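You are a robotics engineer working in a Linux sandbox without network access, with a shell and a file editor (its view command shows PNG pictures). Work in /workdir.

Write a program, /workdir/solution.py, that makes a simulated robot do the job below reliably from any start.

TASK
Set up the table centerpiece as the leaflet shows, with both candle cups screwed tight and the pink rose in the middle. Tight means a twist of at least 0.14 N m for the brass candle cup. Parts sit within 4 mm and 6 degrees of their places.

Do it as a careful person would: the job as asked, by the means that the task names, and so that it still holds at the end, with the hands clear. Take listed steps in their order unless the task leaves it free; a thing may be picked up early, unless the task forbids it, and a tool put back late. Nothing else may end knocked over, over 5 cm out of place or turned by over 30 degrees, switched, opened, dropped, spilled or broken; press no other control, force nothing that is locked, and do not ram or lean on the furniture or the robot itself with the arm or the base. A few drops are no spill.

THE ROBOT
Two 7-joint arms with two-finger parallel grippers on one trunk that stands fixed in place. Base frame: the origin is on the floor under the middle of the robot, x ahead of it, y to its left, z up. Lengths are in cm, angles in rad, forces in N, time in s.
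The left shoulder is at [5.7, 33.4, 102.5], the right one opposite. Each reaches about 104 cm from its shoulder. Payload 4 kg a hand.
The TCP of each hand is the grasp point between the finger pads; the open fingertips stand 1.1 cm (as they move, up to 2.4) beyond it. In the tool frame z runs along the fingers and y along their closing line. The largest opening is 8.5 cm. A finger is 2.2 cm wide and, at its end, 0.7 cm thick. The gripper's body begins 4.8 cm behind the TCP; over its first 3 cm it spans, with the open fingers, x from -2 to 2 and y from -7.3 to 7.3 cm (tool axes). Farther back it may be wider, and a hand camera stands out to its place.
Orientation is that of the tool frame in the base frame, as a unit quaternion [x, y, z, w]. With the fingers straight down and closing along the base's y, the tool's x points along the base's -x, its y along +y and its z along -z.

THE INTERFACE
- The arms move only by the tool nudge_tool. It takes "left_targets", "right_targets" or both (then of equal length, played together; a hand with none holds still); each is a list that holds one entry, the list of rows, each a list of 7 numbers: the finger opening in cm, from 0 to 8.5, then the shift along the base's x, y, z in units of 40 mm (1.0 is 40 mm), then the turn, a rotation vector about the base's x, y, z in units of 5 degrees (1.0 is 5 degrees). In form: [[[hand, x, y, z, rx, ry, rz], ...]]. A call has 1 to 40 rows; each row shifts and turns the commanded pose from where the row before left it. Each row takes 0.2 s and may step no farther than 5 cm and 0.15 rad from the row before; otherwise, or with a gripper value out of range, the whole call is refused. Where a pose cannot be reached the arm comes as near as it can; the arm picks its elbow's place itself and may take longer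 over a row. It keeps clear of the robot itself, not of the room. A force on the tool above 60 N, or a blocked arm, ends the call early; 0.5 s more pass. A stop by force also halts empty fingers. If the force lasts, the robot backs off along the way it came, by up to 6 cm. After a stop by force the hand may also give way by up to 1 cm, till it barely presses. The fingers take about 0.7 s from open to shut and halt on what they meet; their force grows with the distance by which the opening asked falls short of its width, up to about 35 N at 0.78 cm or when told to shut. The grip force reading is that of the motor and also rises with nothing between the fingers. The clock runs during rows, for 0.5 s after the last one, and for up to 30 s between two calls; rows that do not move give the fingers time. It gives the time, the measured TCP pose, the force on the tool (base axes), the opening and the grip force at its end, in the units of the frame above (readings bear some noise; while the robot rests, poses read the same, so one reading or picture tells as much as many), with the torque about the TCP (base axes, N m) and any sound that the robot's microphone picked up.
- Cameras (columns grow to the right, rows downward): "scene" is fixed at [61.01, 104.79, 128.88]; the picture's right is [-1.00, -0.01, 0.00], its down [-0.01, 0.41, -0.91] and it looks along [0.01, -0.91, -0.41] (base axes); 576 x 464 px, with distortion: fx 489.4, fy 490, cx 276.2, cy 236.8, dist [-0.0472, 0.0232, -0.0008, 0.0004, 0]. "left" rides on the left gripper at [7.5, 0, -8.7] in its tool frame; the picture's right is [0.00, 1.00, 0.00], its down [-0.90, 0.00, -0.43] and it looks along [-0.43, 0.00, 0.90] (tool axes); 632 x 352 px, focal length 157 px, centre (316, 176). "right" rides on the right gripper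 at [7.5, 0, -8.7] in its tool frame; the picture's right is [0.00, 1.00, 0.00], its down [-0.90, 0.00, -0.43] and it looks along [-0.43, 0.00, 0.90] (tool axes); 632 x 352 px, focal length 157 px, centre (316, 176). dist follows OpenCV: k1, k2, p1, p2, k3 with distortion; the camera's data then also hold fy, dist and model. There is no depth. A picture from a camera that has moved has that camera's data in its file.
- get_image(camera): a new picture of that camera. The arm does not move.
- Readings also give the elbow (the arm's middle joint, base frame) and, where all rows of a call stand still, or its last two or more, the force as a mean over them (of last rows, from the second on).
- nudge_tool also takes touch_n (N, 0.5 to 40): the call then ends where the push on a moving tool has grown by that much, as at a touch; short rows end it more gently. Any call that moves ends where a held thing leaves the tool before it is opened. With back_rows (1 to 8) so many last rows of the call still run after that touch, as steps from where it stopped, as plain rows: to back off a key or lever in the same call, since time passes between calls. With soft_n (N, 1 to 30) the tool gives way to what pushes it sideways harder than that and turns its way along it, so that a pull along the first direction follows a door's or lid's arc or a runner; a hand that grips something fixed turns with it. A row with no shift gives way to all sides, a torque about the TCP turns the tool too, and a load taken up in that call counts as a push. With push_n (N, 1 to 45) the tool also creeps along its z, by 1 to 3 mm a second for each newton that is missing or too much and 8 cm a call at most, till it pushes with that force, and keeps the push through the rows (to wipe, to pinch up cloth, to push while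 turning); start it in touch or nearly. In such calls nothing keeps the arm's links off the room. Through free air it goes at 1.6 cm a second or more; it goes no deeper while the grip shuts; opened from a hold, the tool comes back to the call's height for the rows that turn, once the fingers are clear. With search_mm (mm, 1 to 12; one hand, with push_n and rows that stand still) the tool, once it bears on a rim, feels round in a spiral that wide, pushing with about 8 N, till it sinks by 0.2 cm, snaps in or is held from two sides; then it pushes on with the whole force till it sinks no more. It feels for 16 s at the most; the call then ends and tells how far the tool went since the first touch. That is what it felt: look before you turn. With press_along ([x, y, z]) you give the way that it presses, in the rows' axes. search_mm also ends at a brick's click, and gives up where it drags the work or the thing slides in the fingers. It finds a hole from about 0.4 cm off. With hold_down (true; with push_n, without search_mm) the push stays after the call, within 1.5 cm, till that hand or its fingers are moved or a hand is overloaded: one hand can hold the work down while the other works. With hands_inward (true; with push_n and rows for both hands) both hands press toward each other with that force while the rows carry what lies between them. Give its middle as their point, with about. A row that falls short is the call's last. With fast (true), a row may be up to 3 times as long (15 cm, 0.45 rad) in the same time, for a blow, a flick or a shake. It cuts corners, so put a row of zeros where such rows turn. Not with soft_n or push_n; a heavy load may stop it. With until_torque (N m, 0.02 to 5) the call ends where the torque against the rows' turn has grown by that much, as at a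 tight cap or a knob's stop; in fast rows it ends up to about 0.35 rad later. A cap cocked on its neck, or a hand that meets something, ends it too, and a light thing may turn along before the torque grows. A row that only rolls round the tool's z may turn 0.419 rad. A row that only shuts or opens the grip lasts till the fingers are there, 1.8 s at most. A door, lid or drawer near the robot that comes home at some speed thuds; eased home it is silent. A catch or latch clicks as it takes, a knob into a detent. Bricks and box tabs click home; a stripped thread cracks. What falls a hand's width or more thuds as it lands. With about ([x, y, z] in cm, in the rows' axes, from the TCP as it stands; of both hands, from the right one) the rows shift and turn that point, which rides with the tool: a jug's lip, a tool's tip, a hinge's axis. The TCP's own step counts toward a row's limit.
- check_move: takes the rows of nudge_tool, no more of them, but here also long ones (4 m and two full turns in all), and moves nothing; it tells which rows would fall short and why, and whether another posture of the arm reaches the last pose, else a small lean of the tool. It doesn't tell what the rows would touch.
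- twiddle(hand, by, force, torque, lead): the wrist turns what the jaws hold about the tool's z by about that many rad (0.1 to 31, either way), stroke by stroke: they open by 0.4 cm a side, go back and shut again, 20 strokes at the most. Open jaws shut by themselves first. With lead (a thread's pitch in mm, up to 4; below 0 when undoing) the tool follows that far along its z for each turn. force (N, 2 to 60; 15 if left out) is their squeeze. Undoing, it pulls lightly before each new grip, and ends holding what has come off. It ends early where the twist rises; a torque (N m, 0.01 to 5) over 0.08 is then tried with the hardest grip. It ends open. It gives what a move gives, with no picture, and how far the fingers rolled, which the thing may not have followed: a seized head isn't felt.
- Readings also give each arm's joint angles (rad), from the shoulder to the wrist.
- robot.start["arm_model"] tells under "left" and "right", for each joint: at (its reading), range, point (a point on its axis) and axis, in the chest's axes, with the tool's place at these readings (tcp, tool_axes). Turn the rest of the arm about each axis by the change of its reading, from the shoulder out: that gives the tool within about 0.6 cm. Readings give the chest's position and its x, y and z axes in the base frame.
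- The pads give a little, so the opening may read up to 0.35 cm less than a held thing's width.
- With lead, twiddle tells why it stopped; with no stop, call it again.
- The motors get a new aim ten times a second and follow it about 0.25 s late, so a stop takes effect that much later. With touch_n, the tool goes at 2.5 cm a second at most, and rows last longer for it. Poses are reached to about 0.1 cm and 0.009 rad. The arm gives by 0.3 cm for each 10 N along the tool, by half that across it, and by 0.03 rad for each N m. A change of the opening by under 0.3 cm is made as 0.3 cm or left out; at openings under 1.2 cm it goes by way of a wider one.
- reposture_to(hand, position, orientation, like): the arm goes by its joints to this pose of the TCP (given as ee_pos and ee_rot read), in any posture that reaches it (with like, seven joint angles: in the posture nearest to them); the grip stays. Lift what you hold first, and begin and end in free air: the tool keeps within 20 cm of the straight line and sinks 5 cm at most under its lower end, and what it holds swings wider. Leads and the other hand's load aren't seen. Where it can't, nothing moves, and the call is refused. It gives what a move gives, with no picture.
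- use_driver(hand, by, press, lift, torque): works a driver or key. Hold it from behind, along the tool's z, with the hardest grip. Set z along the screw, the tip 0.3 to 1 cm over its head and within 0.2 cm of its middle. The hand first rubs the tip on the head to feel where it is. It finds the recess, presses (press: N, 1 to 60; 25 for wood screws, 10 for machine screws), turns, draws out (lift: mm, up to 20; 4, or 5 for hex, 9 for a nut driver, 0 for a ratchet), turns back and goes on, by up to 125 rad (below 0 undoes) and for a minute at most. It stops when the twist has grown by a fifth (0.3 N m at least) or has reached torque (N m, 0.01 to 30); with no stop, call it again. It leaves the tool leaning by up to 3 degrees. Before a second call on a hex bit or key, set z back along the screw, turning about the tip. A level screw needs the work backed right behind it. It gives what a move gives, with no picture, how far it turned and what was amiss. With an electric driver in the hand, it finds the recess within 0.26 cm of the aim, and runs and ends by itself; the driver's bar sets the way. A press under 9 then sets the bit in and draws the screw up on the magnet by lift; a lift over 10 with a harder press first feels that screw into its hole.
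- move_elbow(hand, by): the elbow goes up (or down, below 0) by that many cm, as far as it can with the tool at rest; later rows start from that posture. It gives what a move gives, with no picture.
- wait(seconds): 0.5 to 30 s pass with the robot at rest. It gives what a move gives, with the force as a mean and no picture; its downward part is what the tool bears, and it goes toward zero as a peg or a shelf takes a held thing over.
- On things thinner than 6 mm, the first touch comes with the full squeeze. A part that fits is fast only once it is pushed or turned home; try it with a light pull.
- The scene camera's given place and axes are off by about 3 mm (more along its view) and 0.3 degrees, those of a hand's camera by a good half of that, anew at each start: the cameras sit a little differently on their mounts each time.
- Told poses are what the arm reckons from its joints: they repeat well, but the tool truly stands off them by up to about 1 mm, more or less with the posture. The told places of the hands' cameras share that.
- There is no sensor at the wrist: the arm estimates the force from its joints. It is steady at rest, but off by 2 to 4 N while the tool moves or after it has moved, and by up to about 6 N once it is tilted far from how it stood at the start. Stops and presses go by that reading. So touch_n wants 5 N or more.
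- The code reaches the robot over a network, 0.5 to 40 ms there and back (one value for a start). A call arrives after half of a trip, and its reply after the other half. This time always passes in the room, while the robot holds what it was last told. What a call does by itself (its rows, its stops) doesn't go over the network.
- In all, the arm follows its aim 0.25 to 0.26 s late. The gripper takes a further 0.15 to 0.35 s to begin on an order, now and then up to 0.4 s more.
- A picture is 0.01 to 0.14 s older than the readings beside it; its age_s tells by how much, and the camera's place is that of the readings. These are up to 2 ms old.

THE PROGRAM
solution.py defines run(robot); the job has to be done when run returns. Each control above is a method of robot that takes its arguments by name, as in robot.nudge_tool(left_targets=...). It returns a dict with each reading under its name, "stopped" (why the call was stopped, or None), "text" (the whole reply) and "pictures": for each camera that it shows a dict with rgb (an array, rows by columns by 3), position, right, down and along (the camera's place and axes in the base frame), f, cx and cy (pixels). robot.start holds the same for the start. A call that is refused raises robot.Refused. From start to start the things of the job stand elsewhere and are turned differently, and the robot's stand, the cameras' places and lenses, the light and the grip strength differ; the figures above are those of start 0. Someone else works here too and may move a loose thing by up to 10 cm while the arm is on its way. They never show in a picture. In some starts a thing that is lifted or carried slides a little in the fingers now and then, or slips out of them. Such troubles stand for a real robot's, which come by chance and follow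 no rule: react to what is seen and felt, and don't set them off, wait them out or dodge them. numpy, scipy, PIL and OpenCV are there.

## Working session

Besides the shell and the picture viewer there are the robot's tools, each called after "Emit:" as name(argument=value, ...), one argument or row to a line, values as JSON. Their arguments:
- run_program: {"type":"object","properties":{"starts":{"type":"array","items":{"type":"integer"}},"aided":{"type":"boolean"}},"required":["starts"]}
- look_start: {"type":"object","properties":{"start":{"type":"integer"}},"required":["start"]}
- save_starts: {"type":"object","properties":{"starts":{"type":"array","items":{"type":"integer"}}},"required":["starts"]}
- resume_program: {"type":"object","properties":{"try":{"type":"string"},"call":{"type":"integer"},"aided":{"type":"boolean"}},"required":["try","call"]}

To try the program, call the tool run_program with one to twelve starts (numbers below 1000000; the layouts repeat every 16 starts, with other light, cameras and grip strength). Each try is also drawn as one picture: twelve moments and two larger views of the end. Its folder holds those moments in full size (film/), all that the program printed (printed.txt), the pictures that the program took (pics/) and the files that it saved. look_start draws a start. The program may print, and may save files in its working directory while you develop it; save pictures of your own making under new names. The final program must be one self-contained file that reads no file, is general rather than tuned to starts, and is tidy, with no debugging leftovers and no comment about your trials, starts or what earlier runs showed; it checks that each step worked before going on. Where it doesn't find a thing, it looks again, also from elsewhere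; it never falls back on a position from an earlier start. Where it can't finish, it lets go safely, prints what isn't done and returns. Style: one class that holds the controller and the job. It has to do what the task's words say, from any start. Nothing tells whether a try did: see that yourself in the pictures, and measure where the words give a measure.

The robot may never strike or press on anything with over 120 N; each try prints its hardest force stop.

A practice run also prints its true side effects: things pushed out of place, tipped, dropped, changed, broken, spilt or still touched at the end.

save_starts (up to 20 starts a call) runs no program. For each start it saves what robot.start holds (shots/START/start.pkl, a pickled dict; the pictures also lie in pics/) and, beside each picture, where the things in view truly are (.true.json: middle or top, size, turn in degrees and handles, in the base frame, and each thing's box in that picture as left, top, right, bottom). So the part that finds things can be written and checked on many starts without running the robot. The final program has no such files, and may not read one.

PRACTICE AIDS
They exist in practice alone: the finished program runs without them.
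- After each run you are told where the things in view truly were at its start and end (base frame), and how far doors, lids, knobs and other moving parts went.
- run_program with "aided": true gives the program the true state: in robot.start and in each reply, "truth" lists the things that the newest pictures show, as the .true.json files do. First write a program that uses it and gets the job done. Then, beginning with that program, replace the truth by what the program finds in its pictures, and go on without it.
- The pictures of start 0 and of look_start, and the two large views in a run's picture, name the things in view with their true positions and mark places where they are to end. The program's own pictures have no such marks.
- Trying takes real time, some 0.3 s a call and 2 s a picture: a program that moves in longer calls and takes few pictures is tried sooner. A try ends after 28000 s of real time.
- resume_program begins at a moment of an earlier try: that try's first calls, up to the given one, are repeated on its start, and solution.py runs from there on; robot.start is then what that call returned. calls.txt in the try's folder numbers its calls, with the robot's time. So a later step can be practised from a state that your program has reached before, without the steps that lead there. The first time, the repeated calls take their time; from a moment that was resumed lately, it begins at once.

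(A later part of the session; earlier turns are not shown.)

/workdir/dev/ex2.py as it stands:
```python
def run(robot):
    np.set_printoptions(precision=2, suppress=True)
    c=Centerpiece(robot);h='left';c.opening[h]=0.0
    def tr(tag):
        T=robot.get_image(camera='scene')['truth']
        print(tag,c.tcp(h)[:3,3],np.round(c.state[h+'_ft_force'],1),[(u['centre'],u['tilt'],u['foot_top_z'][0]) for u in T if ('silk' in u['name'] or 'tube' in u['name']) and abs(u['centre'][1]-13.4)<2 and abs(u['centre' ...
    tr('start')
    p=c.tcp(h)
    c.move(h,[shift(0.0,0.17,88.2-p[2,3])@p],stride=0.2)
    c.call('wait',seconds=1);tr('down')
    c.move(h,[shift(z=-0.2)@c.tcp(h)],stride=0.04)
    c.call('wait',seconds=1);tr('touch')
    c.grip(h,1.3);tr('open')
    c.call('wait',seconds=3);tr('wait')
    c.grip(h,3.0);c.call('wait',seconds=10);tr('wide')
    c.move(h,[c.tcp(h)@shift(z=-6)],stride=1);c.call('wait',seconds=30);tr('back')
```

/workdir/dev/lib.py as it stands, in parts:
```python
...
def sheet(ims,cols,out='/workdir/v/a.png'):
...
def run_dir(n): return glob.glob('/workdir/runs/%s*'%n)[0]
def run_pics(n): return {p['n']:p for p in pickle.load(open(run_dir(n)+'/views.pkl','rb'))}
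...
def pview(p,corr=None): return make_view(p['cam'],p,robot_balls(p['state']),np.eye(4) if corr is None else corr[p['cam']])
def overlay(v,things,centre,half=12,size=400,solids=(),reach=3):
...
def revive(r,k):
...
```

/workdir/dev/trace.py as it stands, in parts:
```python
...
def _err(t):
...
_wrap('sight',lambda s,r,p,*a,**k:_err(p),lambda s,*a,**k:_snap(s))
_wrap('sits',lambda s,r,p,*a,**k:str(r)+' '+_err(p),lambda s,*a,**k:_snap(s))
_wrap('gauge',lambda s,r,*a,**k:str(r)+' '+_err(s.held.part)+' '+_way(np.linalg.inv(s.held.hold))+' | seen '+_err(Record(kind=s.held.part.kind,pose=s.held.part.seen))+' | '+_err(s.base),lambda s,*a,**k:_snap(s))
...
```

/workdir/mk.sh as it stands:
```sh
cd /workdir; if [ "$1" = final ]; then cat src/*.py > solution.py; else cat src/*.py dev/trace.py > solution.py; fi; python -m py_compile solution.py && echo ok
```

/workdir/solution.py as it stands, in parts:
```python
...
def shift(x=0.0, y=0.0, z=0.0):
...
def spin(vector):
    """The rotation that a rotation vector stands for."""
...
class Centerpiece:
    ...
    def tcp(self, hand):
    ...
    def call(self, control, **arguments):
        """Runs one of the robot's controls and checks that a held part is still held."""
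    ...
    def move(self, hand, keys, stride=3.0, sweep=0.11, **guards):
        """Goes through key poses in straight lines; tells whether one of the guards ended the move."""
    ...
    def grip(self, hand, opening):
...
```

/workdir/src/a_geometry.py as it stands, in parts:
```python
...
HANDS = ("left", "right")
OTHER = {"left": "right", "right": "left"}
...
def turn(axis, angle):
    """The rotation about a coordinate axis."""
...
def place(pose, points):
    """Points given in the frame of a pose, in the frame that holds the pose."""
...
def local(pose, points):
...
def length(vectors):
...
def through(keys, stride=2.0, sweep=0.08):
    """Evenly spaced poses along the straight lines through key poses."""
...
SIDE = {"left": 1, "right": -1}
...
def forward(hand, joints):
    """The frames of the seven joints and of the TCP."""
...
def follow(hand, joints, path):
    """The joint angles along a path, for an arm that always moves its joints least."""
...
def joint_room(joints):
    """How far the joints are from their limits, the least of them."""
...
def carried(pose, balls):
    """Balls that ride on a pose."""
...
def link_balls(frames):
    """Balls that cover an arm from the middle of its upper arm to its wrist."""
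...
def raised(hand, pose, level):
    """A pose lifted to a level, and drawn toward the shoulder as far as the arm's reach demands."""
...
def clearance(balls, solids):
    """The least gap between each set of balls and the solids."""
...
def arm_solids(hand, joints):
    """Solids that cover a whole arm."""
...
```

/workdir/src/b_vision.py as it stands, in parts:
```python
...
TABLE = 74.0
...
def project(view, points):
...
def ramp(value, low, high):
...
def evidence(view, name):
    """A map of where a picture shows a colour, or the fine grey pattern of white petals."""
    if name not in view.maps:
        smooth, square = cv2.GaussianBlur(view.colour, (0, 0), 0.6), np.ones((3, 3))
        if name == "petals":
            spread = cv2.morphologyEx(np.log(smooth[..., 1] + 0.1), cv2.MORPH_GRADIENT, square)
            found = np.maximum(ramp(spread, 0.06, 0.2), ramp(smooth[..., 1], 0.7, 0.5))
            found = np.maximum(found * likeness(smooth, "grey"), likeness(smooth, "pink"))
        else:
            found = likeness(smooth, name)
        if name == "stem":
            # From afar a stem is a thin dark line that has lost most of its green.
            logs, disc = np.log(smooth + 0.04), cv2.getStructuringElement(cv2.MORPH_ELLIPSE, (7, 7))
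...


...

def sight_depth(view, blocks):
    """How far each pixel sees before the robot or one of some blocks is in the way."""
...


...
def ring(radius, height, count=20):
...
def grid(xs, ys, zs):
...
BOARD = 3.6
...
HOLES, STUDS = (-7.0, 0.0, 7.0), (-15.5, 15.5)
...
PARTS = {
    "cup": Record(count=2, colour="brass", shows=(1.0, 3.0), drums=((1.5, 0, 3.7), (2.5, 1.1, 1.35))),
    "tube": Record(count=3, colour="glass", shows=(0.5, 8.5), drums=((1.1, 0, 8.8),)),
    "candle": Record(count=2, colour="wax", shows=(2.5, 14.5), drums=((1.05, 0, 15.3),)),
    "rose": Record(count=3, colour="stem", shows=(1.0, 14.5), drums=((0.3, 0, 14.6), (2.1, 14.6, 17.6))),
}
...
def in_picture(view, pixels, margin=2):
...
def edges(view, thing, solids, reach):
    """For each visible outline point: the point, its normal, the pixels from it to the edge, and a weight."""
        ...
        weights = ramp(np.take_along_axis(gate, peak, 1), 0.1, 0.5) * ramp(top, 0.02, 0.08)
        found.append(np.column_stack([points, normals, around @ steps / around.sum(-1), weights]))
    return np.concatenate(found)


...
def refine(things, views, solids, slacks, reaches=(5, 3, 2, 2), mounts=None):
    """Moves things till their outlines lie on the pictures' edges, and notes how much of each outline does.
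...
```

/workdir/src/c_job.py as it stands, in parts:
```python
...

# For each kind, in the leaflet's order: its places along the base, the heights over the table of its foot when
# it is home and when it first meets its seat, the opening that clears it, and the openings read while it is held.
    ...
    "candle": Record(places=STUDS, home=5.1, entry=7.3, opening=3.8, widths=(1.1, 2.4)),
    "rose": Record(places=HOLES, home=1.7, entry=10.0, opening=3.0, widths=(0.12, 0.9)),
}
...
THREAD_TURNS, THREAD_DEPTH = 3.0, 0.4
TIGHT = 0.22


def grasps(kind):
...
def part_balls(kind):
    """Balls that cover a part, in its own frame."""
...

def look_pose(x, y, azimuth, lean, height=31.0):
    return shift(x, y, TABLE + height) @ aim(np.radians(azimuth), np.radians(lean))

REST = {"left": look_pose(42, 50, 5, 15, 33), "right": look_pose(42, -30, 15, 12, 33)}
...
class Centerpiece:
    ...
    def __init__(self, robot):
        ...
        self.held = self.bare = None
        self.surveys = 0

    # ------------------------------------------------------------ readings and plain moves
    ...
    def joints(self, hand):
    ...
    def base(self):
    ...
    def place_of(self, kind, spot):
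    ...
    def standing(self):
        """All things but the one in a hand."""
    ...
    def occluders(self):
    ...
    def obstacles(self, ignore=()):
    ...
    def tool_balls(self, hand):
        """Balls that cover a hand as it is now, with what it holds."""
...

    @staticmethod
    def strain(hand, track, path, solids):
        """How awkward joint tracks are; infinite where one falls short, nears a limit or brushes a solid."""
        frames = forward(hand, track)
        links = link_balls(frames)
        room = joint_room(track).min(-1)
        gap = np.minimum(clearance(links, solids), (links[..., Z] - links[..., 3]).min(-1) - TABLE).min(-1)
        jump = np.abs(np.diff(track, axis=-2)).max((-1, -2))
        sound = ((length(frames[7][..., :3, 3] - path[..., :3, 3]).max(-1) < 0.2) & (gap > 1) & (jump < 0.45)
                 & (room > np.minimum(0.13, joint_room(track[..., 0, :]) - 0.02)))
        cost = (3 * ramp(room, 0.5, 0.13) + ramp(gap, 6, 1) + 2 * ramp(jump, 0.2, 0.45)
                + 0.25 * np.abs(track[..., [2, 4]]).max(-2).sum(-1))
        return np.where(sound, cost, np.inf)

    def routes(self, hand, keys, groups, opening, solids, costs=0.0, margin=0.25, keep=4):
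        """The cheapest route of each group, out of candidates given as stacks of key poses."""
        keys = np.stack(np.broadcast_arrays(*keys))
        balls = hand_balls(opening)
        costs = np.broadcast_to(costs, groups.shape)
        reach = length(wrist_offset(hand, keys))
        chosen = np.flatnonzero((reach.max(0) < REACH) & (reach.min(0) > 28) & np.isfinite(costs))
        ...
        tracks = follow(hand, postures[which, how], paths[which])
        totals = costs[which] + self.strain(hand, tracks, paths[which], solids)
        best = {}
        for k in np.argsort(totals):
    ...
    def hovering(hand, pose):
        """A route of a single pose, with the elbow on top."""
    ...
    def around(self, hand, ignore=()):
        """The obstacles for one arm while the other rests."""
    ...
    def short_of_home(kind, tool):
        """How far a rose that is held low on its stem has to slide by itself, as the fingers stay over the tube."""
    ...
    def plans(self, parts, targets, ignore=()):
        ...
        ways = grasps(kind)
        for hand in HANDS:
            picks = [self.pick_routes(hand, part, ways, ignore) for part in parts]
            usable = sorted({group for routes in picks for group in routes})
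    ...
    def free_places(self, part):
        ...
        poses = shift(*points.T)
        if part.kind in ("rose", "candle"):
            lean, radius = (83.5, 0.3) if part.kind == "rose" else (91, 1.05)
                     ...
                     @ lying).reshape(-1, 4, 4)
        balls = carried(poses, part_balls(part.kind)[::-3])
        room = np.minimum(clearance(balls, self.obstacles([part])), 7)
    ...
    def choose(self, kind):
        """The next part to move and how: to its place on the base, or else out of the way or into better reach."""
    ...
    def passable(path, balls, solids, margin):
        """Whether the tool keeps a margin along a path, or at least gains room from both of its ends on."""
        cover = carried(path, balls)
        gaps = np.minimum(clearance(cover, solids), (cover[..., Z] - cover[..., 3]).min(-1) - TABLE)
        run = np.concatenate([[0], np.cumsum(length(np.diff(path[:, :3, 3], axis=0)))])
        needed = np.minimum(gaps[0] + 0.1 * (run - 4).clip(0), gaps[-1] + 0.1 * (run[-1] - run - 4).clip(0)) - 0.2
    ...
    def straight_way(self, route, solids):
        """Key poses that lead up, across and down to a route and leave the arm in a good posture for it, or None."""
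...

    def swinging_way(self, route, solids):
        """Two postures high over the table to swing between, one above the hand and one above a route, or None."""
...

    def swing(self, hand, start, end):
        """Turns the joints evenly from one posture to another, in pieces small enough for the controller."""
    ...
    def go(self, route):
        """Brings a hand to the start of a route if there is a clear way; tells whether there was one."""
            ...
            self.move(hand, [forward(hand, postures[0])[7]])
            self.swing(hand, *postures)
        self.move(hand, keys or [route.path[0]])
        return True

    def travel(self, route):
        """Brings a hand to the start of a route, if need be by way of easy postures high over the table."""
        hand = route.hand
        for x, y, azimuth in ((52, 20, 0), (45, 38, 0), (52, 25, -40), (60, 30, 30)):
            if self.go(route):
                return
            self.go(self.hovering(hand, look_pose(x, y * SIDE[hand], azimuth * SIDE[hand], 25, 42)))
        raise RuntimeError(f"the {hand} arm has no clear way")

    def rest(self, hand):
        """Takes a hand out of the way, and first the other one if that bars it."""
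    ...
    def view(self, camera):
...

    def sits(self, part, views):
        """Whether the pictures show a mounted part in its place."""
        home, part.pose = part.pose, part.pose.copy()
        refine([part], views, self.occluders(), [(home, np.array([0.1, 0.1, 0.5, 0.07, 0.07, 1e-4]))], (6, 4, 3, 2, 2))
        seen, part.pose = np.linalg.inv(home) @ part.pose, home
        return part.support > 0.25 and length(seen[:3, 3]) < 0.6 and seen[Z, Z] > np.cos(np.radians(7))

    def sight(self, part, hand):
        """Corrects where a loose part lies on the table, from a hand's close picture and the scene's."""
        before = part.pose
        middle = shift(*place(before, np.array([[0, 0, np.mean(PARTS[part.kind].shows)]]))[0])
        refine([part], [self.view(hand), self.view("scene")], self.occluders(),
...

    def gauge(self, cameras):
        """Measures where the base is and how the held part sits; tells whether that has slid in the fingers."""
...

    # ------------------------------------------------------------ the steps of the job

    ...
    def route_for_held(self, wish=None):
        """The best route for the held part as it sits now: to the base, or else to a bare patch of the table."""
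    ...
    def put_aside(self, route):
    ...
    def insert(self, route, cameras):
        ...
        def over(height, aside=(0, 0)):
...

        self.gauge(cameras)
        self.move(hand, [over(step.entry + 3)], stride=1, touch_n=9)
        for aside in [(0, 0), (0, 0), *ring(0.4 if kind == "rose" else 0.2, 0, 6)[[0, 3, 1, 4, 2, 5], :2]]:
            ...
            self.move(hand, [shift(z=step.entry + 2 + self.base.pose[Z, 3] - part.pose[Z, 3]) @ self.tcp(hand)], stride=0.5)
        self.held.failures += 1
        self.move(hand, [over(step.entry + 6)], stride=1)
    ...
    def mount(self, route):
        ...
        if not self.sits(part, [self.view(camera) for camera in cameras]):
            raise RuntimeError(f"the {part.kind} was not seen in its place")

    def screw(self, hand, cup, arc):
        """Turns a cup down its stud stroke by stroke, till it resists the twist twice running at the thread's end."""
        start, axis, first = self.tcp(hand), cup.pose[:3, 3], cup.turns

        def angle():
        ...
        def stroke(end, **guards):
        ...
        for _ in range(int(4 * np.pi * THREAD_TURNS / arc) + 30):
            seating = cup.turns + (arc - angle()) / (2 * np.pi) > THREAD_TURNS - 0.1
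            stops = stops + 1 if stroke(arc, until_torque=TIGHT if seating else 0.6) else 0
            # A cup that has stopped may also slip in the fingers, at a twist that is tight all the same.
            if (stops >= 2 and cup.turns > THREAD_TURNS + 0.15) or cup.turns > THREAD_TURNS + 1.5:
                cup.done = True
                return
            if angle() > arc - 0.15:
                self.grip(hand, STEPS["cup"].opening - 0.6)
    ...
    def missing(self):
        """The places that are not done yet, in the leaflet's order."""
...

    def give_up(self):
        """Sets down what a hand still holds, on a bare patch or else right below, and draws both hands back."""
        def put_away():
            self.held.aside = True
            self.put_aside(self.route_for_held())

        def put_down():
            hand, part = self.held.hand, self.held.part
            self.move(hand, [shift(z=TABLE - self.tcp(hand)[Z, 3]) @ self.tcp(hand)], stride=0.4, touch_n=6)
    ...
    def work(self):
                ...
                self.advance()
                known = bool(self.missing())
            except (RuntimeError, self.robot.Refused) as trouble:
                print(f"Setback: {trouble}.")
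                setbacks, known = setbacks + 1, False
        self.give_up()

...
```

Emit:
resume_program(
  try="027_start1",
  call=407,
  aided=true,
)

```text
start 1: the program ran to its end; ended at 726 s after 17 calls; force stops 0; side effects: none; picture: runs/029_start1/film.png
truly, at the start (base frame, cm): centerpiece base middle [67.3, 8.5, 76.2], turned -135.0 degrees; glass tube vase middle [67.2, 31.7, 78.4], turned -79.0 degrees; white silk rose middle [39.7, 6.3, 75.2], turned -66.0 degrees; glass tube vase middle [101.8, 25.2, 78.4], turned 49.0 degrees; pink silk rose middle [69.6, -6.2, 75.8], turned -21.0 degrees; glass tube vase middle [79.7, 6.9, 78.4], turned 57.0 degrees; white silk rose middle [48.1, -11.8, 83.4], turned -60.0 degrees; red taper candle middle [96.7, 18.2, 82.7], turned -137.0 degrees; red taper candle middle [57.1, -22.6, 82.7], turned -140.0 degrees; brass candle cup middle [72.5, -5.7, 75.8], turned 46.0 degrees; brass candle cup middle [60.6, 15.6, 75.8], turned -152.0 degrees; rose holder middle [50.4, -14.5, 75.8], turned -140.0 degrees
truly, at the end (base frame, cm): centerpiece base middle [67.1, 8.5, 76.2], turned -136.0 degrees; white silk rose middle [39.7, 6.3, 75.2], turned -66.0 degrees; glass tube vase middle [72.1, 13.4, 79.6], turned 22.0 degrees; pink silk rose middle [69.3, -5.3, 75.2], turned -17.0 degrees; glass tube vase middle [67.1, 8.5, 79.6], turned 66.0 degrees; white silk rose middle [71.6, 13.5, 84.6], turned -16.0 degrees; red taper candle middle [55.9, -2.3, 86.6], turned -177.0 degrees; red taper candle middle [78.2, 19.2, 86.6], turned -60.0 degrees; brass candle cup middle [78.2, 19.3, 79.5], turned 115.0 degrees; brass candle cup middle [56.0, -2.3, 79.5], turned 172.0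 degrees; vase holder middle [89.5, 25.8, 75.8], turned -137.0 degrees; rose holder middle [50.4, -14.5, 75.8], turned -140.0 degrees; centerpiece leaflet middle [90.5, -14.1, 87.3], turned -142.0 degrees
start [70.74 14.32 92.08] [-0.3  0.3 -0.3] [([72.1, 13.4, 79.6], 0, 75.2), ([72.1, 13.2, 88.6], 0, 79.8)]
down [70.79 14.51 88.36] [ 0.7  2.2 -0.2] [([72.1, 13.4, 79.6], 0, 75.2), ([72.1, 13.4, 84.9], 0, 76.1)]
touch [70.81 14.49 88.11] [-0.6  1.4  0.4] [([72.1, 13.4, 79.6], 0, 75.2), ([72.1, 13.4, 84.7], 0, 75.8)]
open [70.81 14.49 88.12] [-0.7  1.6  0.4] [([72.1, 13.4, 79.6], 0, 75.2), ([71.6, 13.5, 84.6], 4, 75.7)]
wait [70.81 14.49 88.11] [-0.6  1.6  0.3] [([72.1, 13.4, 79.6], 0, 75.2), ([71.6, 13.5, 84.6], 4, 75.7)]
wide [70.81 14.49 88.11] [-0.6  1.5  0.4] [([72.1, 13.4, 79.6], 0, 75.2), ([71.6, 13.5, 84.6], 4, 75.7)]
back [66.24 18.34 88.78] [ 0.9  0.3 -1.1] [([72.1, 13.4, 79.6], 0, 75.2), ([71.6, 13.5, 84.6], 4, 75.7)]
```

```bash
cd /workdir && python - <<'EOF'
s=open('dev/ex2.py').read()
s=s.replace('''    c.grip(h,1.3);tr('open')''','''    foot=np.array([72.1,13.4,75.8]);q=shift(*foot)@spin(np.radians(0.8)*np.array([0.3,0.95,0]))@shift(*-foot)@c.tcp(h)
    c.move(h,[shift(z=-0.03)@q],stride=0.04);c.call('wait',seconds=1);tr('lean')
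    c.grip(h,1.3);tr('open')''')
open('dev/ex2.py','w').write(s)
EOF
cat src/*.py dev/ex2.py > solution.py
```

```text
(no output)
```

Emit:
resume_program(
  try="027_start1",
  call=407,
  aided=true,
)

```text
start 1: the program ran to its end; ended at 730 s after 20 calls; force stops 0; side effects: none; picture: runs/030_start1/film.png
truly, at the start (base frame, cm): centerpiece base middle [67.3, 8.5, 76.2], turned -135.0 degrees; glass tube vase middle [67.2, 31.7, 78.4], turned -79.0 degrees; white silk rose middle [39.7, 6.3, 75.2], turned -66.0 degrees; glass tube vase middle [101.8, 25.2, 78.4], turned 49.0 degrees; pink silk rose middle [69.6, -6.2, 75.8], turned -21.0 degrees; glass tube vase middle [79.7, 6.9, 78.4], turned 57.0 degrees; white silk rose middle [48.1, -11.8, 83.4], turned -60.0 degrees; red taper candle middle [96.7, 18.2, 82.7], turned -137.0 degrees; red taper candle middle [57.1, -22.6, 82.7], turned -140.0 degrees; brass candle cup middle [72.5, -5.7, 75.8], turned 46.0 degrees; brass candle cup middle [60.6, 15.6, 75.8], turned -152.0 degrees; rose holder middle [50.4, -14.5, 75.8], turned -140.0 degrees
truly, at the end (base frame, cm): centerpiece base middle [67.1, 8.5, 76.2], turned -136.0 degrees; white silk rose middle [39.7, 6.3, 75.2], turned -66.0 degrees; glass tube vase middle [72.1, 13.4, 79.6], turned 22.0 degrees; pink silk rose middle [69.3, -5.3, 75.2], turned -17.0 degrees; glass tube vase middle [67.1, 8.5, 79.6], turned 66.0 degrees; white silk rose middle [72.6, 13.2, 84.6], turned -17.0 degrees; red taper candle middle [55.9, -2.3, 86.6], turned -177.0 degrees; red taper candle middle [78.2, 19.2, 86.6], turned -60.0 degrees; brass candle cup middle [78.2, 19.3, 79.5], turned 115.0 degrees; brass candle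 cup middle [56.0, -2.3, 79.5], turned 172.0 degrees; vase holder middle [89.5, 25.8, 75.8], turned -137.0 degrees; rose holder middle [50.4, -14.5, 75.8], turned -140.0 degrees; centerpiece leaflet middle [90.5, -14.1, 87.3], turned -142.0 degrees
start [70.74 14.32 92.08] [-0.3  0.3 -0.3] [([72.1, 13.4, 79.6], 0, 75.2), ([72.1, 13.2, 88.6], 0, 79.8)]
down [70.79 14.51 88.36] [ 0.7  2.2 -0.2] [([72.1, 13.4, 79.6], 0, 75.2), ([72.1, 13.4, 84.9], 0, 76.1)]
touch [70.81 14.49 88.11] [-0.6  1.4  0.4] [([72.1, 13.4, 79.6], 0, 75.2), ([72.1, 13.4, 84.7], 0, 75.8)]
lean [70.99 14.5  88.14] [ 0.1  0.7 -1.2] [([72.1, 13.4, 79.6], 0, 75.2), ([72.3, 13.4, 84.6], 1, 75.8)]
open [70.99 14.5  88.15] [ 0.   0.7 -1. ] [([72.1, 13.4, 79.6], 0, 75.2), ([72.6, 13.2, 84.6], 3, 75.7)]
wait [70.99 14.5  88.14] [ 0.   0.7 -0.9] [([72.1, 13.4, 79.6], 0, 75.2), ([72.6, 13.2, 84.6], 3, 75.7)]
wide [70.99 14.5  88.14] [ 0.   0.6 -0.8] [([72.1, 13.4, 79.6], 0, 75.2), ([72.6, 13.2, 84.6], 3, 75.7)]
back [66.42 18.33 88.92] [ 0.1  1.7 -1.2] [([72.1, 13.4, 79.6], 0, 75.2), ([72.6, 13.2, 84.6], 3, 75.7)]
```

```bash
cd /workdir/dev && cat > t9.py <<'EOF'
from lib import *
r,k=sys.argv[1],int(sys.argv[2]);c=revive(r,k);P=run_pics(r);ctr=np.array(eval(sys.argv[3]));N=int(sys.argv[4]) if len(sys.argv)>4 else 14
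t=min(c.standing()+([c.held.part] if c.held else []),key=lambda t:length(place(t.pose,np.array([[0,0,{'rose':8.8,'tube':4.4,'candle':7.5}.get(t.kind,1.8)]]))[0]-ctr))
ims=[]
for n in range(c.n-N+1,c.n+1):
    v=pview(P[n],c.corrections)
    if in_picture(v,project(v,ctr[None]),-30)[0] and local(v.pose,ctr[None])[0,2]>2:
        ims.append(overlay(v,[t],ctr,half=11,size=310,solids=[s for o,s in c.occluders() if o is not t]))
sheet(ims,5)
EOF
python t9.py 027_start7 223 '[28.7,11.9,83.4]'
```

```text
(no output)
```

View /workdir/v/a.png

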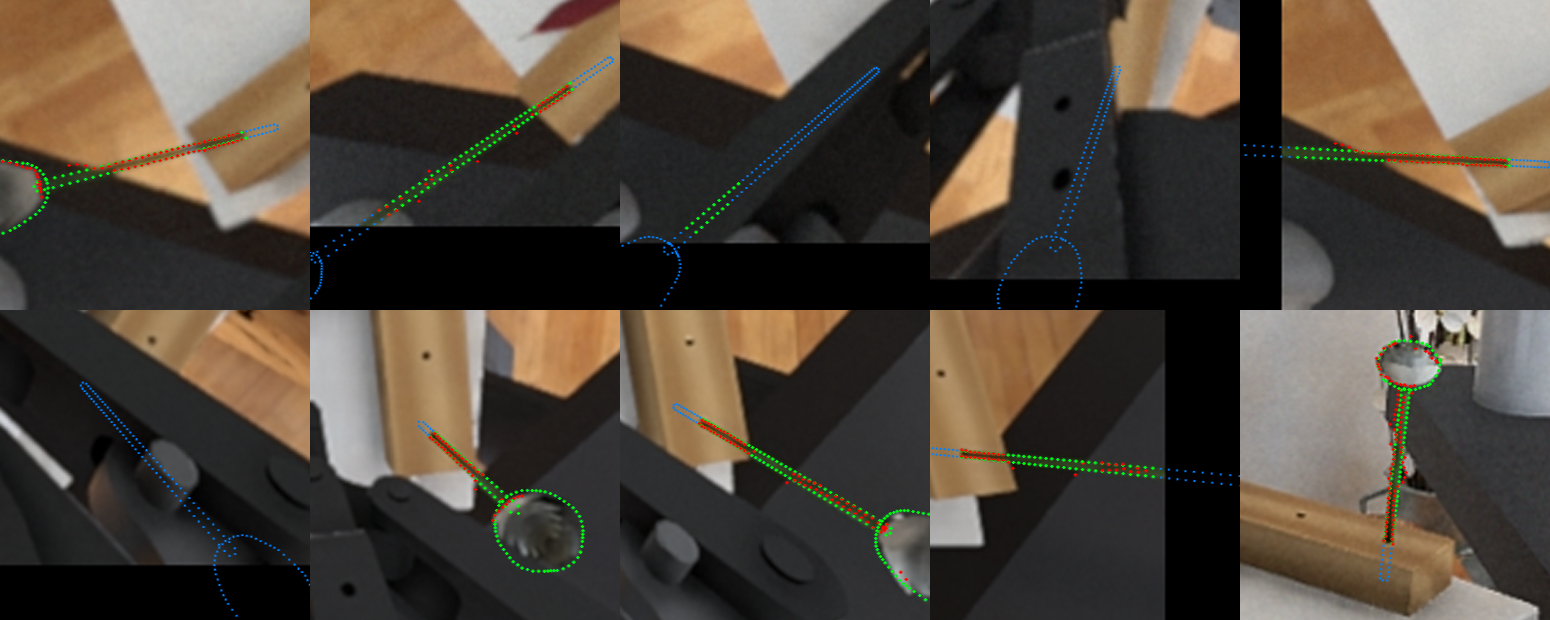

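```bash
cd /workdir && cat > dev/ed.py <<'EOF'
class Ed:
    def __init__(e,p): e.p='/workdir/'+p; e.s=open(e.p).read()
    def rep(e,a,b):
        assert e.s.count(a)==1,(e.s.count(a),a); e.s=e.s.replace(a,b)
    def cut(e,a,b,new):
        assert e.s.count(a)==1,(e.s.count(a),a); i=e.s.index(a); j=e.s.index(b,i); e.s=e.s[:i]+new+e.s[j:]
    def __enter__(e): return e
    def __exit__(e,t,*a):
        if t is None: open(e.p,'w').write(e.s)
EOF
cd dev && python - <<'EOF'
from ed import Ed
with Ed('src/b_vision.py') as e:
    e.rep('''            found = np.maximum(ramp(spread, 0.06, 0.2), ramp(smooth[..., 1], 0.7, 0.5))
''','''            found = np.maximum(ramp(spread, 0.06, 0.2), ramp(smooth[..., 1], 0.7, 0.5)) * ramp(smooth[..., 1], 0.2, 0.4)
''')
    e.rep('''        found.append(np.column_stack([points, normals, around @ steps / around.sum(-1), weights]))
''','''        lit = (colours.max((1, 2)) > 0.42) | (weights[:, 0] > 0.2)
        found.append(np.column_stack([points, normals, around @ steps / around.sum(-1), weights])[lit])
''')
    e.s+='''

def refine_from(thing, starts, views, solids, slack):
    """Refines a thing from each of several poses, and keeps the result that lies on the most edges."""
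    results = []
    for thing.pose in starts:
        refine([thing], views, solids, [slack], (6, 4, 3, 2))
        results.append((thing.matched, thing.support, thing.pose))
    thing.matched, thing.support, thing.pose = max(results, key=lambda result: result[0])
'''
with Ed('src/c_job.py') as e:
    e.rep('home=1.7, entry=10.0','home=1.8, entry=10.0')
    # links: hysteresis between work routes and travel
    e.cut('    @staticmethod\n    def strain','    def routes','''    @staticmethod
    def strain(hand, track, path, solids, margin=1.0):
        """How awkward joint tracks are; infinite where one falls short, nears a limit or closes in on a solid."""
        frames = forward(hand, track)
        links = link_balls(frames)
        rooms = joint_room(track)
        gaps = np.minimum(clearance(links, solids), (links[..., Z] - links[..., 3]).min(-1) - TABLE)
        room, gap, jump = rooms.min(-1), gaps.min(-1), np.abs(np.diff(track, axis=-2)).max((-1, -2))
        sound = ((length(frames[7][..., :3, 3] - path[..., :3, 3]).max(-1) < 0.2) & (jump < 0.45)
                 & (room > np.minimum(0.13, rooms[..., 0] - 0.02))
                 & (gap > (margin if margin > 1 else np.minimum(margin, gaps[..., 0] - 0.3))))
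        cost = (3 * ramp(room, 0.5, 0.13) + ramp(gap, 6, 1) + 2 * ramp(jump, 0.2, 0.45)
                + 0.25 * np.abs(track[..., [2, 4]]).max(-2).sum(-1))
        return np.where(sound, cost, np.inf)

''')
    e.rep('''        totals = costs[which] + self.strain(hand, tracks, paths[which], solids)
''','''        totals = costs[which] + self.strain(hand, tracks, paths[which], solids, margin=1.5)
''')
    e.rep('''        costs = np.broadcast_to(costs, groups.shape)
''','''        # Setbacks in a row shuffle the costs, so that other routes get their turn.
        costs = costs + 1.5 * max(self.streak - 1, 0) * self.random.random(groups.shape)
''')
    e.rep('''        self.surveys = 0
''','''        self.surveys = self.streak = 0
        self.random = np.random.default_rng(0)
''')
    e.cut('    def swinging_way','    def swing(','''    def ladder(self, hand, joints, solids):
        """The postures well clear of everything that lifting the tool straight up leads to, each with the rise."""
        pose, balls, found = forward(hand, joints)[7], self.tool_balls(hand), []
        for rise in (0, 5, 10, 16, 24):
            path = through([pose, raised(hand, pose, pose[Z, 3] + rise)])
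            track = follow(hand, joints, path)
            if (tool_gaps(path[-1], balls, solids) > 4 and self.passable(path, balls, solids, 2.5)
                    and np.isfinite(self.strain(hand, track, path, solids))):
                found.append((rise, track[-1]))
        return found

    def swinging_way(self, route, solids):
        """Postures to swing through, from one above the hand to one above the start of a route, or None."""
        hand = route.hand
        pairs = sorted(itertools.product(self.ladder(hand, self.joints(hand), solids),
                                         self.ladder(hand, route.track[0], solids)),
                       key=lambda pair: pair[0][0] + pair[1][0])
        if not pairs:
            return None
        for spread in (0, 0.2, 0.4, 0.6, 0.9):
            chosen = np.arange(40 if spread else len(pairs)) % len(pairs)
            starts, ends = (np.array([pairs[i][side][1] for i in chosen]) for side in (0, 1))
            middles = (starts + ends) / 2 + self.random.normal(0, spread, starts.shape)
            tracks = np.concatenate([np.linspace(starts, middles, 25, axis=1), np.linspace(middles, ends, 25, axis=1)], 1)
            paths = forward(hand, tracks)[7]
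            gaps = tool_gaps(paths, self.tool_balls(hand), solids).min(-1)
            costs = self.strain(hand, tracks, paths, solids) + 0.05 * chosen + 3 * ramp(gaps, 9, 3.5)
            best = np.where(gaps > 3.5, costs, np.inf).argmin()
            if gaps[best] > 3.5 and np.isfinite(costs[best]):
                return [starts[best]] + [middles[best]] * bool(spread) + [ends[best]]
        return None

''')
    e.rep('''            self.swing(hand, *postures)
''','''            for start, end in zip(postures, postures[1:]):
                self.swing(hand, start, end)
''')
    e.rep('''        cover = carried(path, balls)
        gaps = np.minimum(clearance(cover, solids), (cover[..., Z] - cover[..., 3]).min(-1) - TABLE)
''','''        gaps = tool_gaps(path, balls, solids)
''')
    e.rep('''def look_pose(''','''def tool_gaps(poses, balls, solids):
    """The least gap to the solids or the table of balls that ride on each pose."""
    cover = carried(poses, balls)
    return np.minimum(clearance(cover, solids), (cover[..., Z] - cover[..., 3]).min(-1) - TABLE)


def look_pose(''')
    e.cut('    def travel','    def rest','''    def travel(self, route):
        """Brings a hand to the start of a route, if need be by way of an easy posture high over the table."""
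        easy = self.hovering(route.hand, look_pose(50, 24 * SIDE[route.hand], 0, 25, 42))
        if not (self.go(route) or (self.go(easy) and self.go(route))):
            raise RuntimeError(f"the {route.hand} arm has no clear way")

''')
    # free places: candles stand
    e.cut('''        if part.kind in ("rose", "candle"):''','''        balls = carried(poses, part_balls(part.kind)[::-3])''','''        if part.kind == "rose":
            lying = turn(Z, np.radians(np.arange(0, 360, 15))) @ shift(-9, 0, 0.3) @ turn(Y, np.radians(83.5))
            poses = (poses[:, None] @ self.base.pose @ shift(*-self.base.pose[:3, 3] @ self.base.pose[:3, :3])
                     @ lying).reshape(-1, 4, 4)
''')
    e.cut('    def sits','    def sight','''    def sits(self, part, views):
        """Whether the pictures show a mounted part in its seat; notes how it leans there."""
        home = part.pose
        leans = spin(ring(0.075, 0, 6)) if part.kind == "rose" else np.eye(4)[None]
        refine_from(part, home @ leans, views, self.occluders(), (home, np.array([0.2, 0.2, 0.5, 0.07, 0.07, 1e-4])))
        part.seen, part.pose = part.pose, home
        offset = np.linalg.inv(home) @ part.seen
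        part.lean = np.degrees(np.arccos(min(offset[Z, Z], 1)))
        return part.support > 0.25 and length(offset[:3, 3]) < 0.9 and part.lean < 10

''')
    e.cut('    def gauge','    # ------------------------------------------------------------ the steps','''    def gauge(self, cameras, with_base=False):
        """Measures how the held part sits in the fingers; tells whether its foot is not where it was thought to be."""
        hand, part = self.held.hand, self.held.part
        views = [self.view(camera) for camera in cameras]
        spreads = {camera: np.repeat([0.1, 0.001], 3) for camera in cameras if camera != hand}
        pads, assumed = self.tcp(hand) @ shift(z=1.3), part.pose
        slack = (pads, np.array([0.5, 0.04, 0.5, 0.008, 0.15, 0.008]))
        slacks = [slack, self.slack(self.base, 0.1 if with_base else 0.005)]
        refine([part, self.base], views, self.occluders(), slacks, (8, 6, 4, 3, 2, 2), spreads)
        if self.base.support < 0.3:
            raise RuntimeError("the base is no longer where it was")
        if part.support < 0.45:
            slides = grid((-1.2, 0, 1.2), [0], np.radians([-24, -12, 0, 12, 24]))
            starts = pads @ turn(Y, slides[:, 2]) @ np.linalg.inv(pads) @ assumed @ shift(z=slides[:, 0])
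            refine_from(part, [part.pose, *starts], views, self.occluders(), slack)
        part.seen = part.pose
        ends = place(np.linalg.inv(assumed) @ part.pose, grid([0], [0], (0, PARTS[part.kind].drums[-1][2])))
        # The fingers' own centring is truer than the pictures, but for a slide along the part or a clear tilt.
        if length(ends[:, :2]).max() < STEPS[part.kind].play:
            part.pose = assumed @ shift(z=ends[0, Z])
        self.held.hold = np.linalg.inv(self.tcp(hand)) @ part.pose
        return length(part.pose[:2, 3] - assumed[:2, 3]) > 0.2 or abs(ends[0, Z]) > 0.4

''')
    e.cut('# For each kind, in the leaflet','HOLDS =','''# For each kind, in the leaflet's order: its places along the base, the heights over the table of its foot when it
# first meets its seat and when it is home, the opening that clears it, the openings read while it is held, and how
# far off it has to look in the fingers for the pictures to be believed.
STEPS = {
    "cup": Record(places=STUDS, entry=4.5, home=BOARD, opening=4.8, widths=(2.5, 3.4), play=0.3),
    "tube": Record(places=HOLES, entry=BOARD, home=1.2, opening=4.0, widths=(1.7, 2.5), play=0.35),
    "candle": Record(places=STUDS, entry=7.3, home=5.1, opening=3.8, widths=(1.1, 2.4), play=0.3),
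    "rose": Record(places=HOLES, entry=10.0, home=1.8, opening=3.0, widths=(0.12, 0.9), play=0.0),
}
''')
    e.cut('''        self.gauge(cameras)
        self.move(hand, [over(step.entry + 3)]''','''        self.held.failures += 1''','''        self.gauge(cameras, with_base=True)
        self.move(hand, [over(step.entry + 3)], stride=1, touch_n=9)
        for aside in [(0, 0), (0, 0), *ring(0.4 if kind == "rose" else 0.2, 0, 6)[[0, 3, 1, 4, 2, 5], :2]]:
            for _ in range(3):
                self.move(hand, [over(step.entry + 1.2, aside)], stride=0.6, touch_n=9)
                if not self.gauge(cameras):
                    break
            self.move(hand, [over(step.entry + 0.5, aside)], stride=0.4, touch_n=9)
            if kind == "rose":
                # A stem is not pressed on the tube's floor, where it would skid: it ends in the middle, just above.
                depth = step.home + self.short_of_home(kind, np.linalg.inv(self.held.hold))
                if not self.move(hand, [over(step.entry - 1, aside), over(depth + 0.7)], stride=0.3, touch_n=5.5):
                    self.move(hand, [over(depth + 0.12)], stride=0.1, touch_n=5.5)
            else:
                depth = step.home + THREAD_DEPTH * (kind == "cup")
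                self.move(hand, [over(depth - 0.5, aside)], stride=0.2, touch_n=5.5)
            height = part.pose[Z, 3] - self.base.pose[Z, 3]
            if height < depth + min(0.6 * (step.entry - depth), 1.5):
                return
            self.move(hand, [shift(z=step.entry + 2 - height) @ self.tcp(hand)], stride=0.5)
''')
    e.rep('''            raise RuntimeError(f"the {part.kind} was not seen in its place")
''','''            raise RuntimeError(f"the {part.kind} was not seen in its place")
        if part.kind == "rose" and part.lean > MOST_LEAN and self.resets[route.spot] < 3:
            self.resets[route.spot] += 1
            part.pose = part.seen
            self.loose.append(self.mounted.pop(("rose", route.spot)))
''')
    e.rep('''        self.surveys = self.streak = 0
''','''        self.surveys = self.streak = 0
        self.resets = dict.fromkeys(HOLES, 0)
''')
    e.rep('TIGHT = 0.22\n','TIGHT = 0.22\nMOST_LEAN = 5.4\n')
    e.cut('''            seating = cup.turns''','''            if angle() > arc - 0.15''','''            seating = cup.turns + (arc - angle()) / (2 * np.pi) > THREAD_TURNS - 0.1
            stops = stops + 1 if stroke(arc, until_torque=TIGHT + 0.05 * stops if seating else 0.6) else 0
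            # A cup at the thread's end may also slip in the fingers, at a twist that is tight all the same.
            if stops >= (3 if cup.turns > THREAD_TURNS - 0.1 else 6) or cup.turns > THREAD_TURNS + 1.5:
                cup.done = True
                return
''')
    e.rep('till it resists the twist twice running at the thread\'s end','till it resists ever harder twists at the thread\'s end')
    e.cut('    def give_up','        for hand in HANDS:\n            with suppress','''    def give_up(self):
        """Sets down what a hand still holds on a bare patch of the table, and draws both hands back."""
        for _ in range(3):
            with suppress(RuntimeError, self.robot.Refused):
                if self.held:
                    self.held.aside = True
                    self.put_aside(self.route_for_held())
''')
    e.rep('''                known = bool(self.missing())
''','''                known, self.streak = bool(self.missing()), 0
''')
    e.rep('''                setbacks, known = setbacks + 1, False
''','''                setbacks, known, self.streak = setbacks + 1, False, self.streak + 1
''')
with Ed('dev/trace.py') as e:
    e.rep("str(r)+' '+_err(p),lambda","str(r)+' '+_err(Record(kind=p.kind,pose=p.seen,support=p.support)),lambda")
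EOF
cd .. && sh mk.sh && cd dev && cat > t10.py <<'EOF'
from lib import *
from t8 import *
for r,k,f in(('027_start0',532,lambda c:c.hovering('right',REST['right'])),('027_start5',587,lambda c:c.choose('rose').pick)):
    c=revive(r,k);route=f(c);h=route.hand;S=c.obstacles()+arm_solids(OTHER[h],c.joints(OTHER[h]));t=time.time()
    print(c.straight_way(route,S) is not None,c.swinging_way(route,S),time.time()-t)
# final-survey checks of the roses
for r in ('027_start0','027_start1','027_start4','027_start5'):
    P=run_pics(r)
    for f in sorted(glob.glob(run_dir(r)+'/snap*.pkl')):
        k=int(f[-8:-4]);c=revive(r,k)
        R=[p for (kd,s),p in c.mounted.items() if kd=='rose']
        if not R or c.held: continue
        last=P[c.n]
        ns=[c.n]
        survey=last['cam']=='scene' and P[c.n-1]['state']['time']<last['state']['time']-1
        if survey:
            n=c.n-1
            while P[n]['cam']!='scene': ns.append(n);n-=1
        elif P[c.n-2]['state']['time']==last['state']['time'] and c.mounted and list(c.mounted)[-1][0]=='rose': ns=[c.n,c.n-1,c.n-2];R=R[-1:]
        else: continue
        V=[pview(P[n],c.corrections) for n in ns];out=[]
        for (kd,s),p in c.mounted.items():
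            if any(p is q for q in R):
                p.pose=c.place_of(kd,s);t=time.time();ok=c.sits(p,V);m=place(p.seen,np.array([[0,0,8.8]]))[0]
                u=min([u for n in ns for u in P[n]['truth'] if 'silk' in u['name']],key=lambda u:length(m-u['centre']))
                out.append('%s lean %.1f/%d e%.2f sup%.2f f%s'%(ok,p.lean,u['tilt'],length(m-u['centre']),p.support,(np.linalg.inv(p.pose)@p.seen)[:3,3]))
        print(r[-6:],k,len(V),'%.1fs'%(time.time()-t),' | '.join(out))
EOF
python t10.py
```

```text
ok
True [array([ 1.28,  0.97,  0.16,  1.05,  1.4 ,  1.39, -1.99]), array([ 0.04, -0.02,  0.  ,  1.82, -0.05,  1.13,  0.24])] 0.12787938117980957
False [array([-1.56,  0.2 , -1.31,  1.23,  0.14,  1.6 ,  0.22]), array([ 0.5 ,  0.93,  0.  ,  0.71, -0.06,  1.69, -1.91])] 0.2443532943725586
start0 442 3 0.3s True lean 5.7/7 e0.21 sup0.76 f[-0.15  0.    0.04]
start0 449 3 0.3s True lean 5.7/7 e0.21 sup0.76 f[-0.15  0.    0.04]
start0 532 3 0.3s True lean 5.3/7 e0.18 sup0.73 f[ 0.05  0.13 -0.09]
start1 414 3 0.3s True lean 4.9/6 e0.19 sup0.73 f[-0.14 -0.12  0.08]
start1 421 3 0.3s True lean 4.9/6 e0.19 sup0.73 f[-0.14 -0.12  0.08]
start1 455 3 0.3s True lean 4.2/5 e0.10 sup0.77 f[-0.06  0.01  0.02]
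start1 466 3 0.3s True lean 4.2/5 e0.10 sup0.77 f[-0.06  0.01  0.02]
start1 500 3 0.3s True lean 4.2/5 e0.14 sup0.78 f[0.09 0.03 0.04]
start1 551 15 1.4s True lean 5.2/6 e0.25 sup0.74 f[-0.2  -0.27  0.22] | True lean 4.7/5 e0.18 sup0.65 f[-0.11  0.1   0.16] | True lean 3.9/5 e0.16 sup0.71 f[ 0.02 -0.05 -0.  ]
start4 486 3 0.3s True lean 5.3/7 e0.14 sup0.73 f[-0.12 -0.11  0.04]
start4 494 3 0.3s True lean 5.3/7 e0.14 sup0.73 f[-0.12 -0.11  0.04]
start4 532 3 0.3s True lean 6.0/7 e0.16 sup0.74 f[ 0.03 -0.14  0.16]
start4 543 3 0.3s True lean 6.0/7 e0.16 sup0.74 f[ 0.03 -0.14  0.16]
start4 572 3 0.3s True lean 3.9/4 e0.13 sup0.80 f[-0.07 -0.05 -0.03]
start4 615 15 1.3s True lean 5.5/7 e0.14 sup0.60 f[-0.26  0.02  0.02] | True lean 4.0/4 e0.11 sup0.68 f[-0.01 -0.06  0.11]
start4 657 14 1.4s True lean 5.1/7 e0.28 sup0.85 f[-0.1  -0.08  0.26] | True lean 3.8/4 e0.10 sup0.70 f[-0.03 -0.02  0.06]
start4 699 14 1.4s True lean 5.5/7 e0.18 sup0.61 f[-0.3   0.01  0.05] | True lean 3.8/4 e0.10 sup0.86 f[-0.04 -0.    0.01]
start4 746 14 1.5s True lean 5.1/7 e0.18 sup0.72 f[-0.18 -0.02 -0.04] | True lean 4.2/4 e0.14 sup0.70 f[-0.05 -0.09  0.12]
start4 788 14 1.4s True lean 5.4/7 e0.16 sup0.79 f[-0.22 -0.06 -0.01] | True lean 4.0/4 e0.09 sup0.73 f[-0.06 -0.05  0.09]
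start5 502 3 0.3s True lean 6.1/7 e0.16 sup0.77 f[ 0.26 -0.19 -0.04]
start5 510 3 0.3s True lean 6.1/7 e0.16 sup0.77 f[ 0.26 -0.19 -0.04]
start5 539 3 0.3s True lean 4.1/4 e0.11 sup0.75 f[-0.05 -0.04  0.04]
start5 587 15 1.6s True lean 3.5/4 e0.09 sup0.83 f[-0.05 -0.02  0.01]
start5 634 14 1.4s True lean 4.0/4 e0.10 sup0.70 f[-0.03 -0.1   0.11]
start5 676 14 1.5s True lean 3.5/4 e0.08 sup0.82 f[-0.02 -0.02  0.02]
start5 677 14 1.5s True lean 3.5/4 e0.08 sup0.82 f[-0.02 -0.02  0.02]
start5 715 3 0.3s True lean 3.5/3 e0.15 sup0.75 f[-0.02 -0.04  0.05]
start5 761 15 1.4s True lean 3.6/4 e0.08 sup0.81 f[-0.04 -0.06 -0.  ] | True lean 4.0/3 e0.16 sup0.69 f[-0.03 -0.13  0.12]
```

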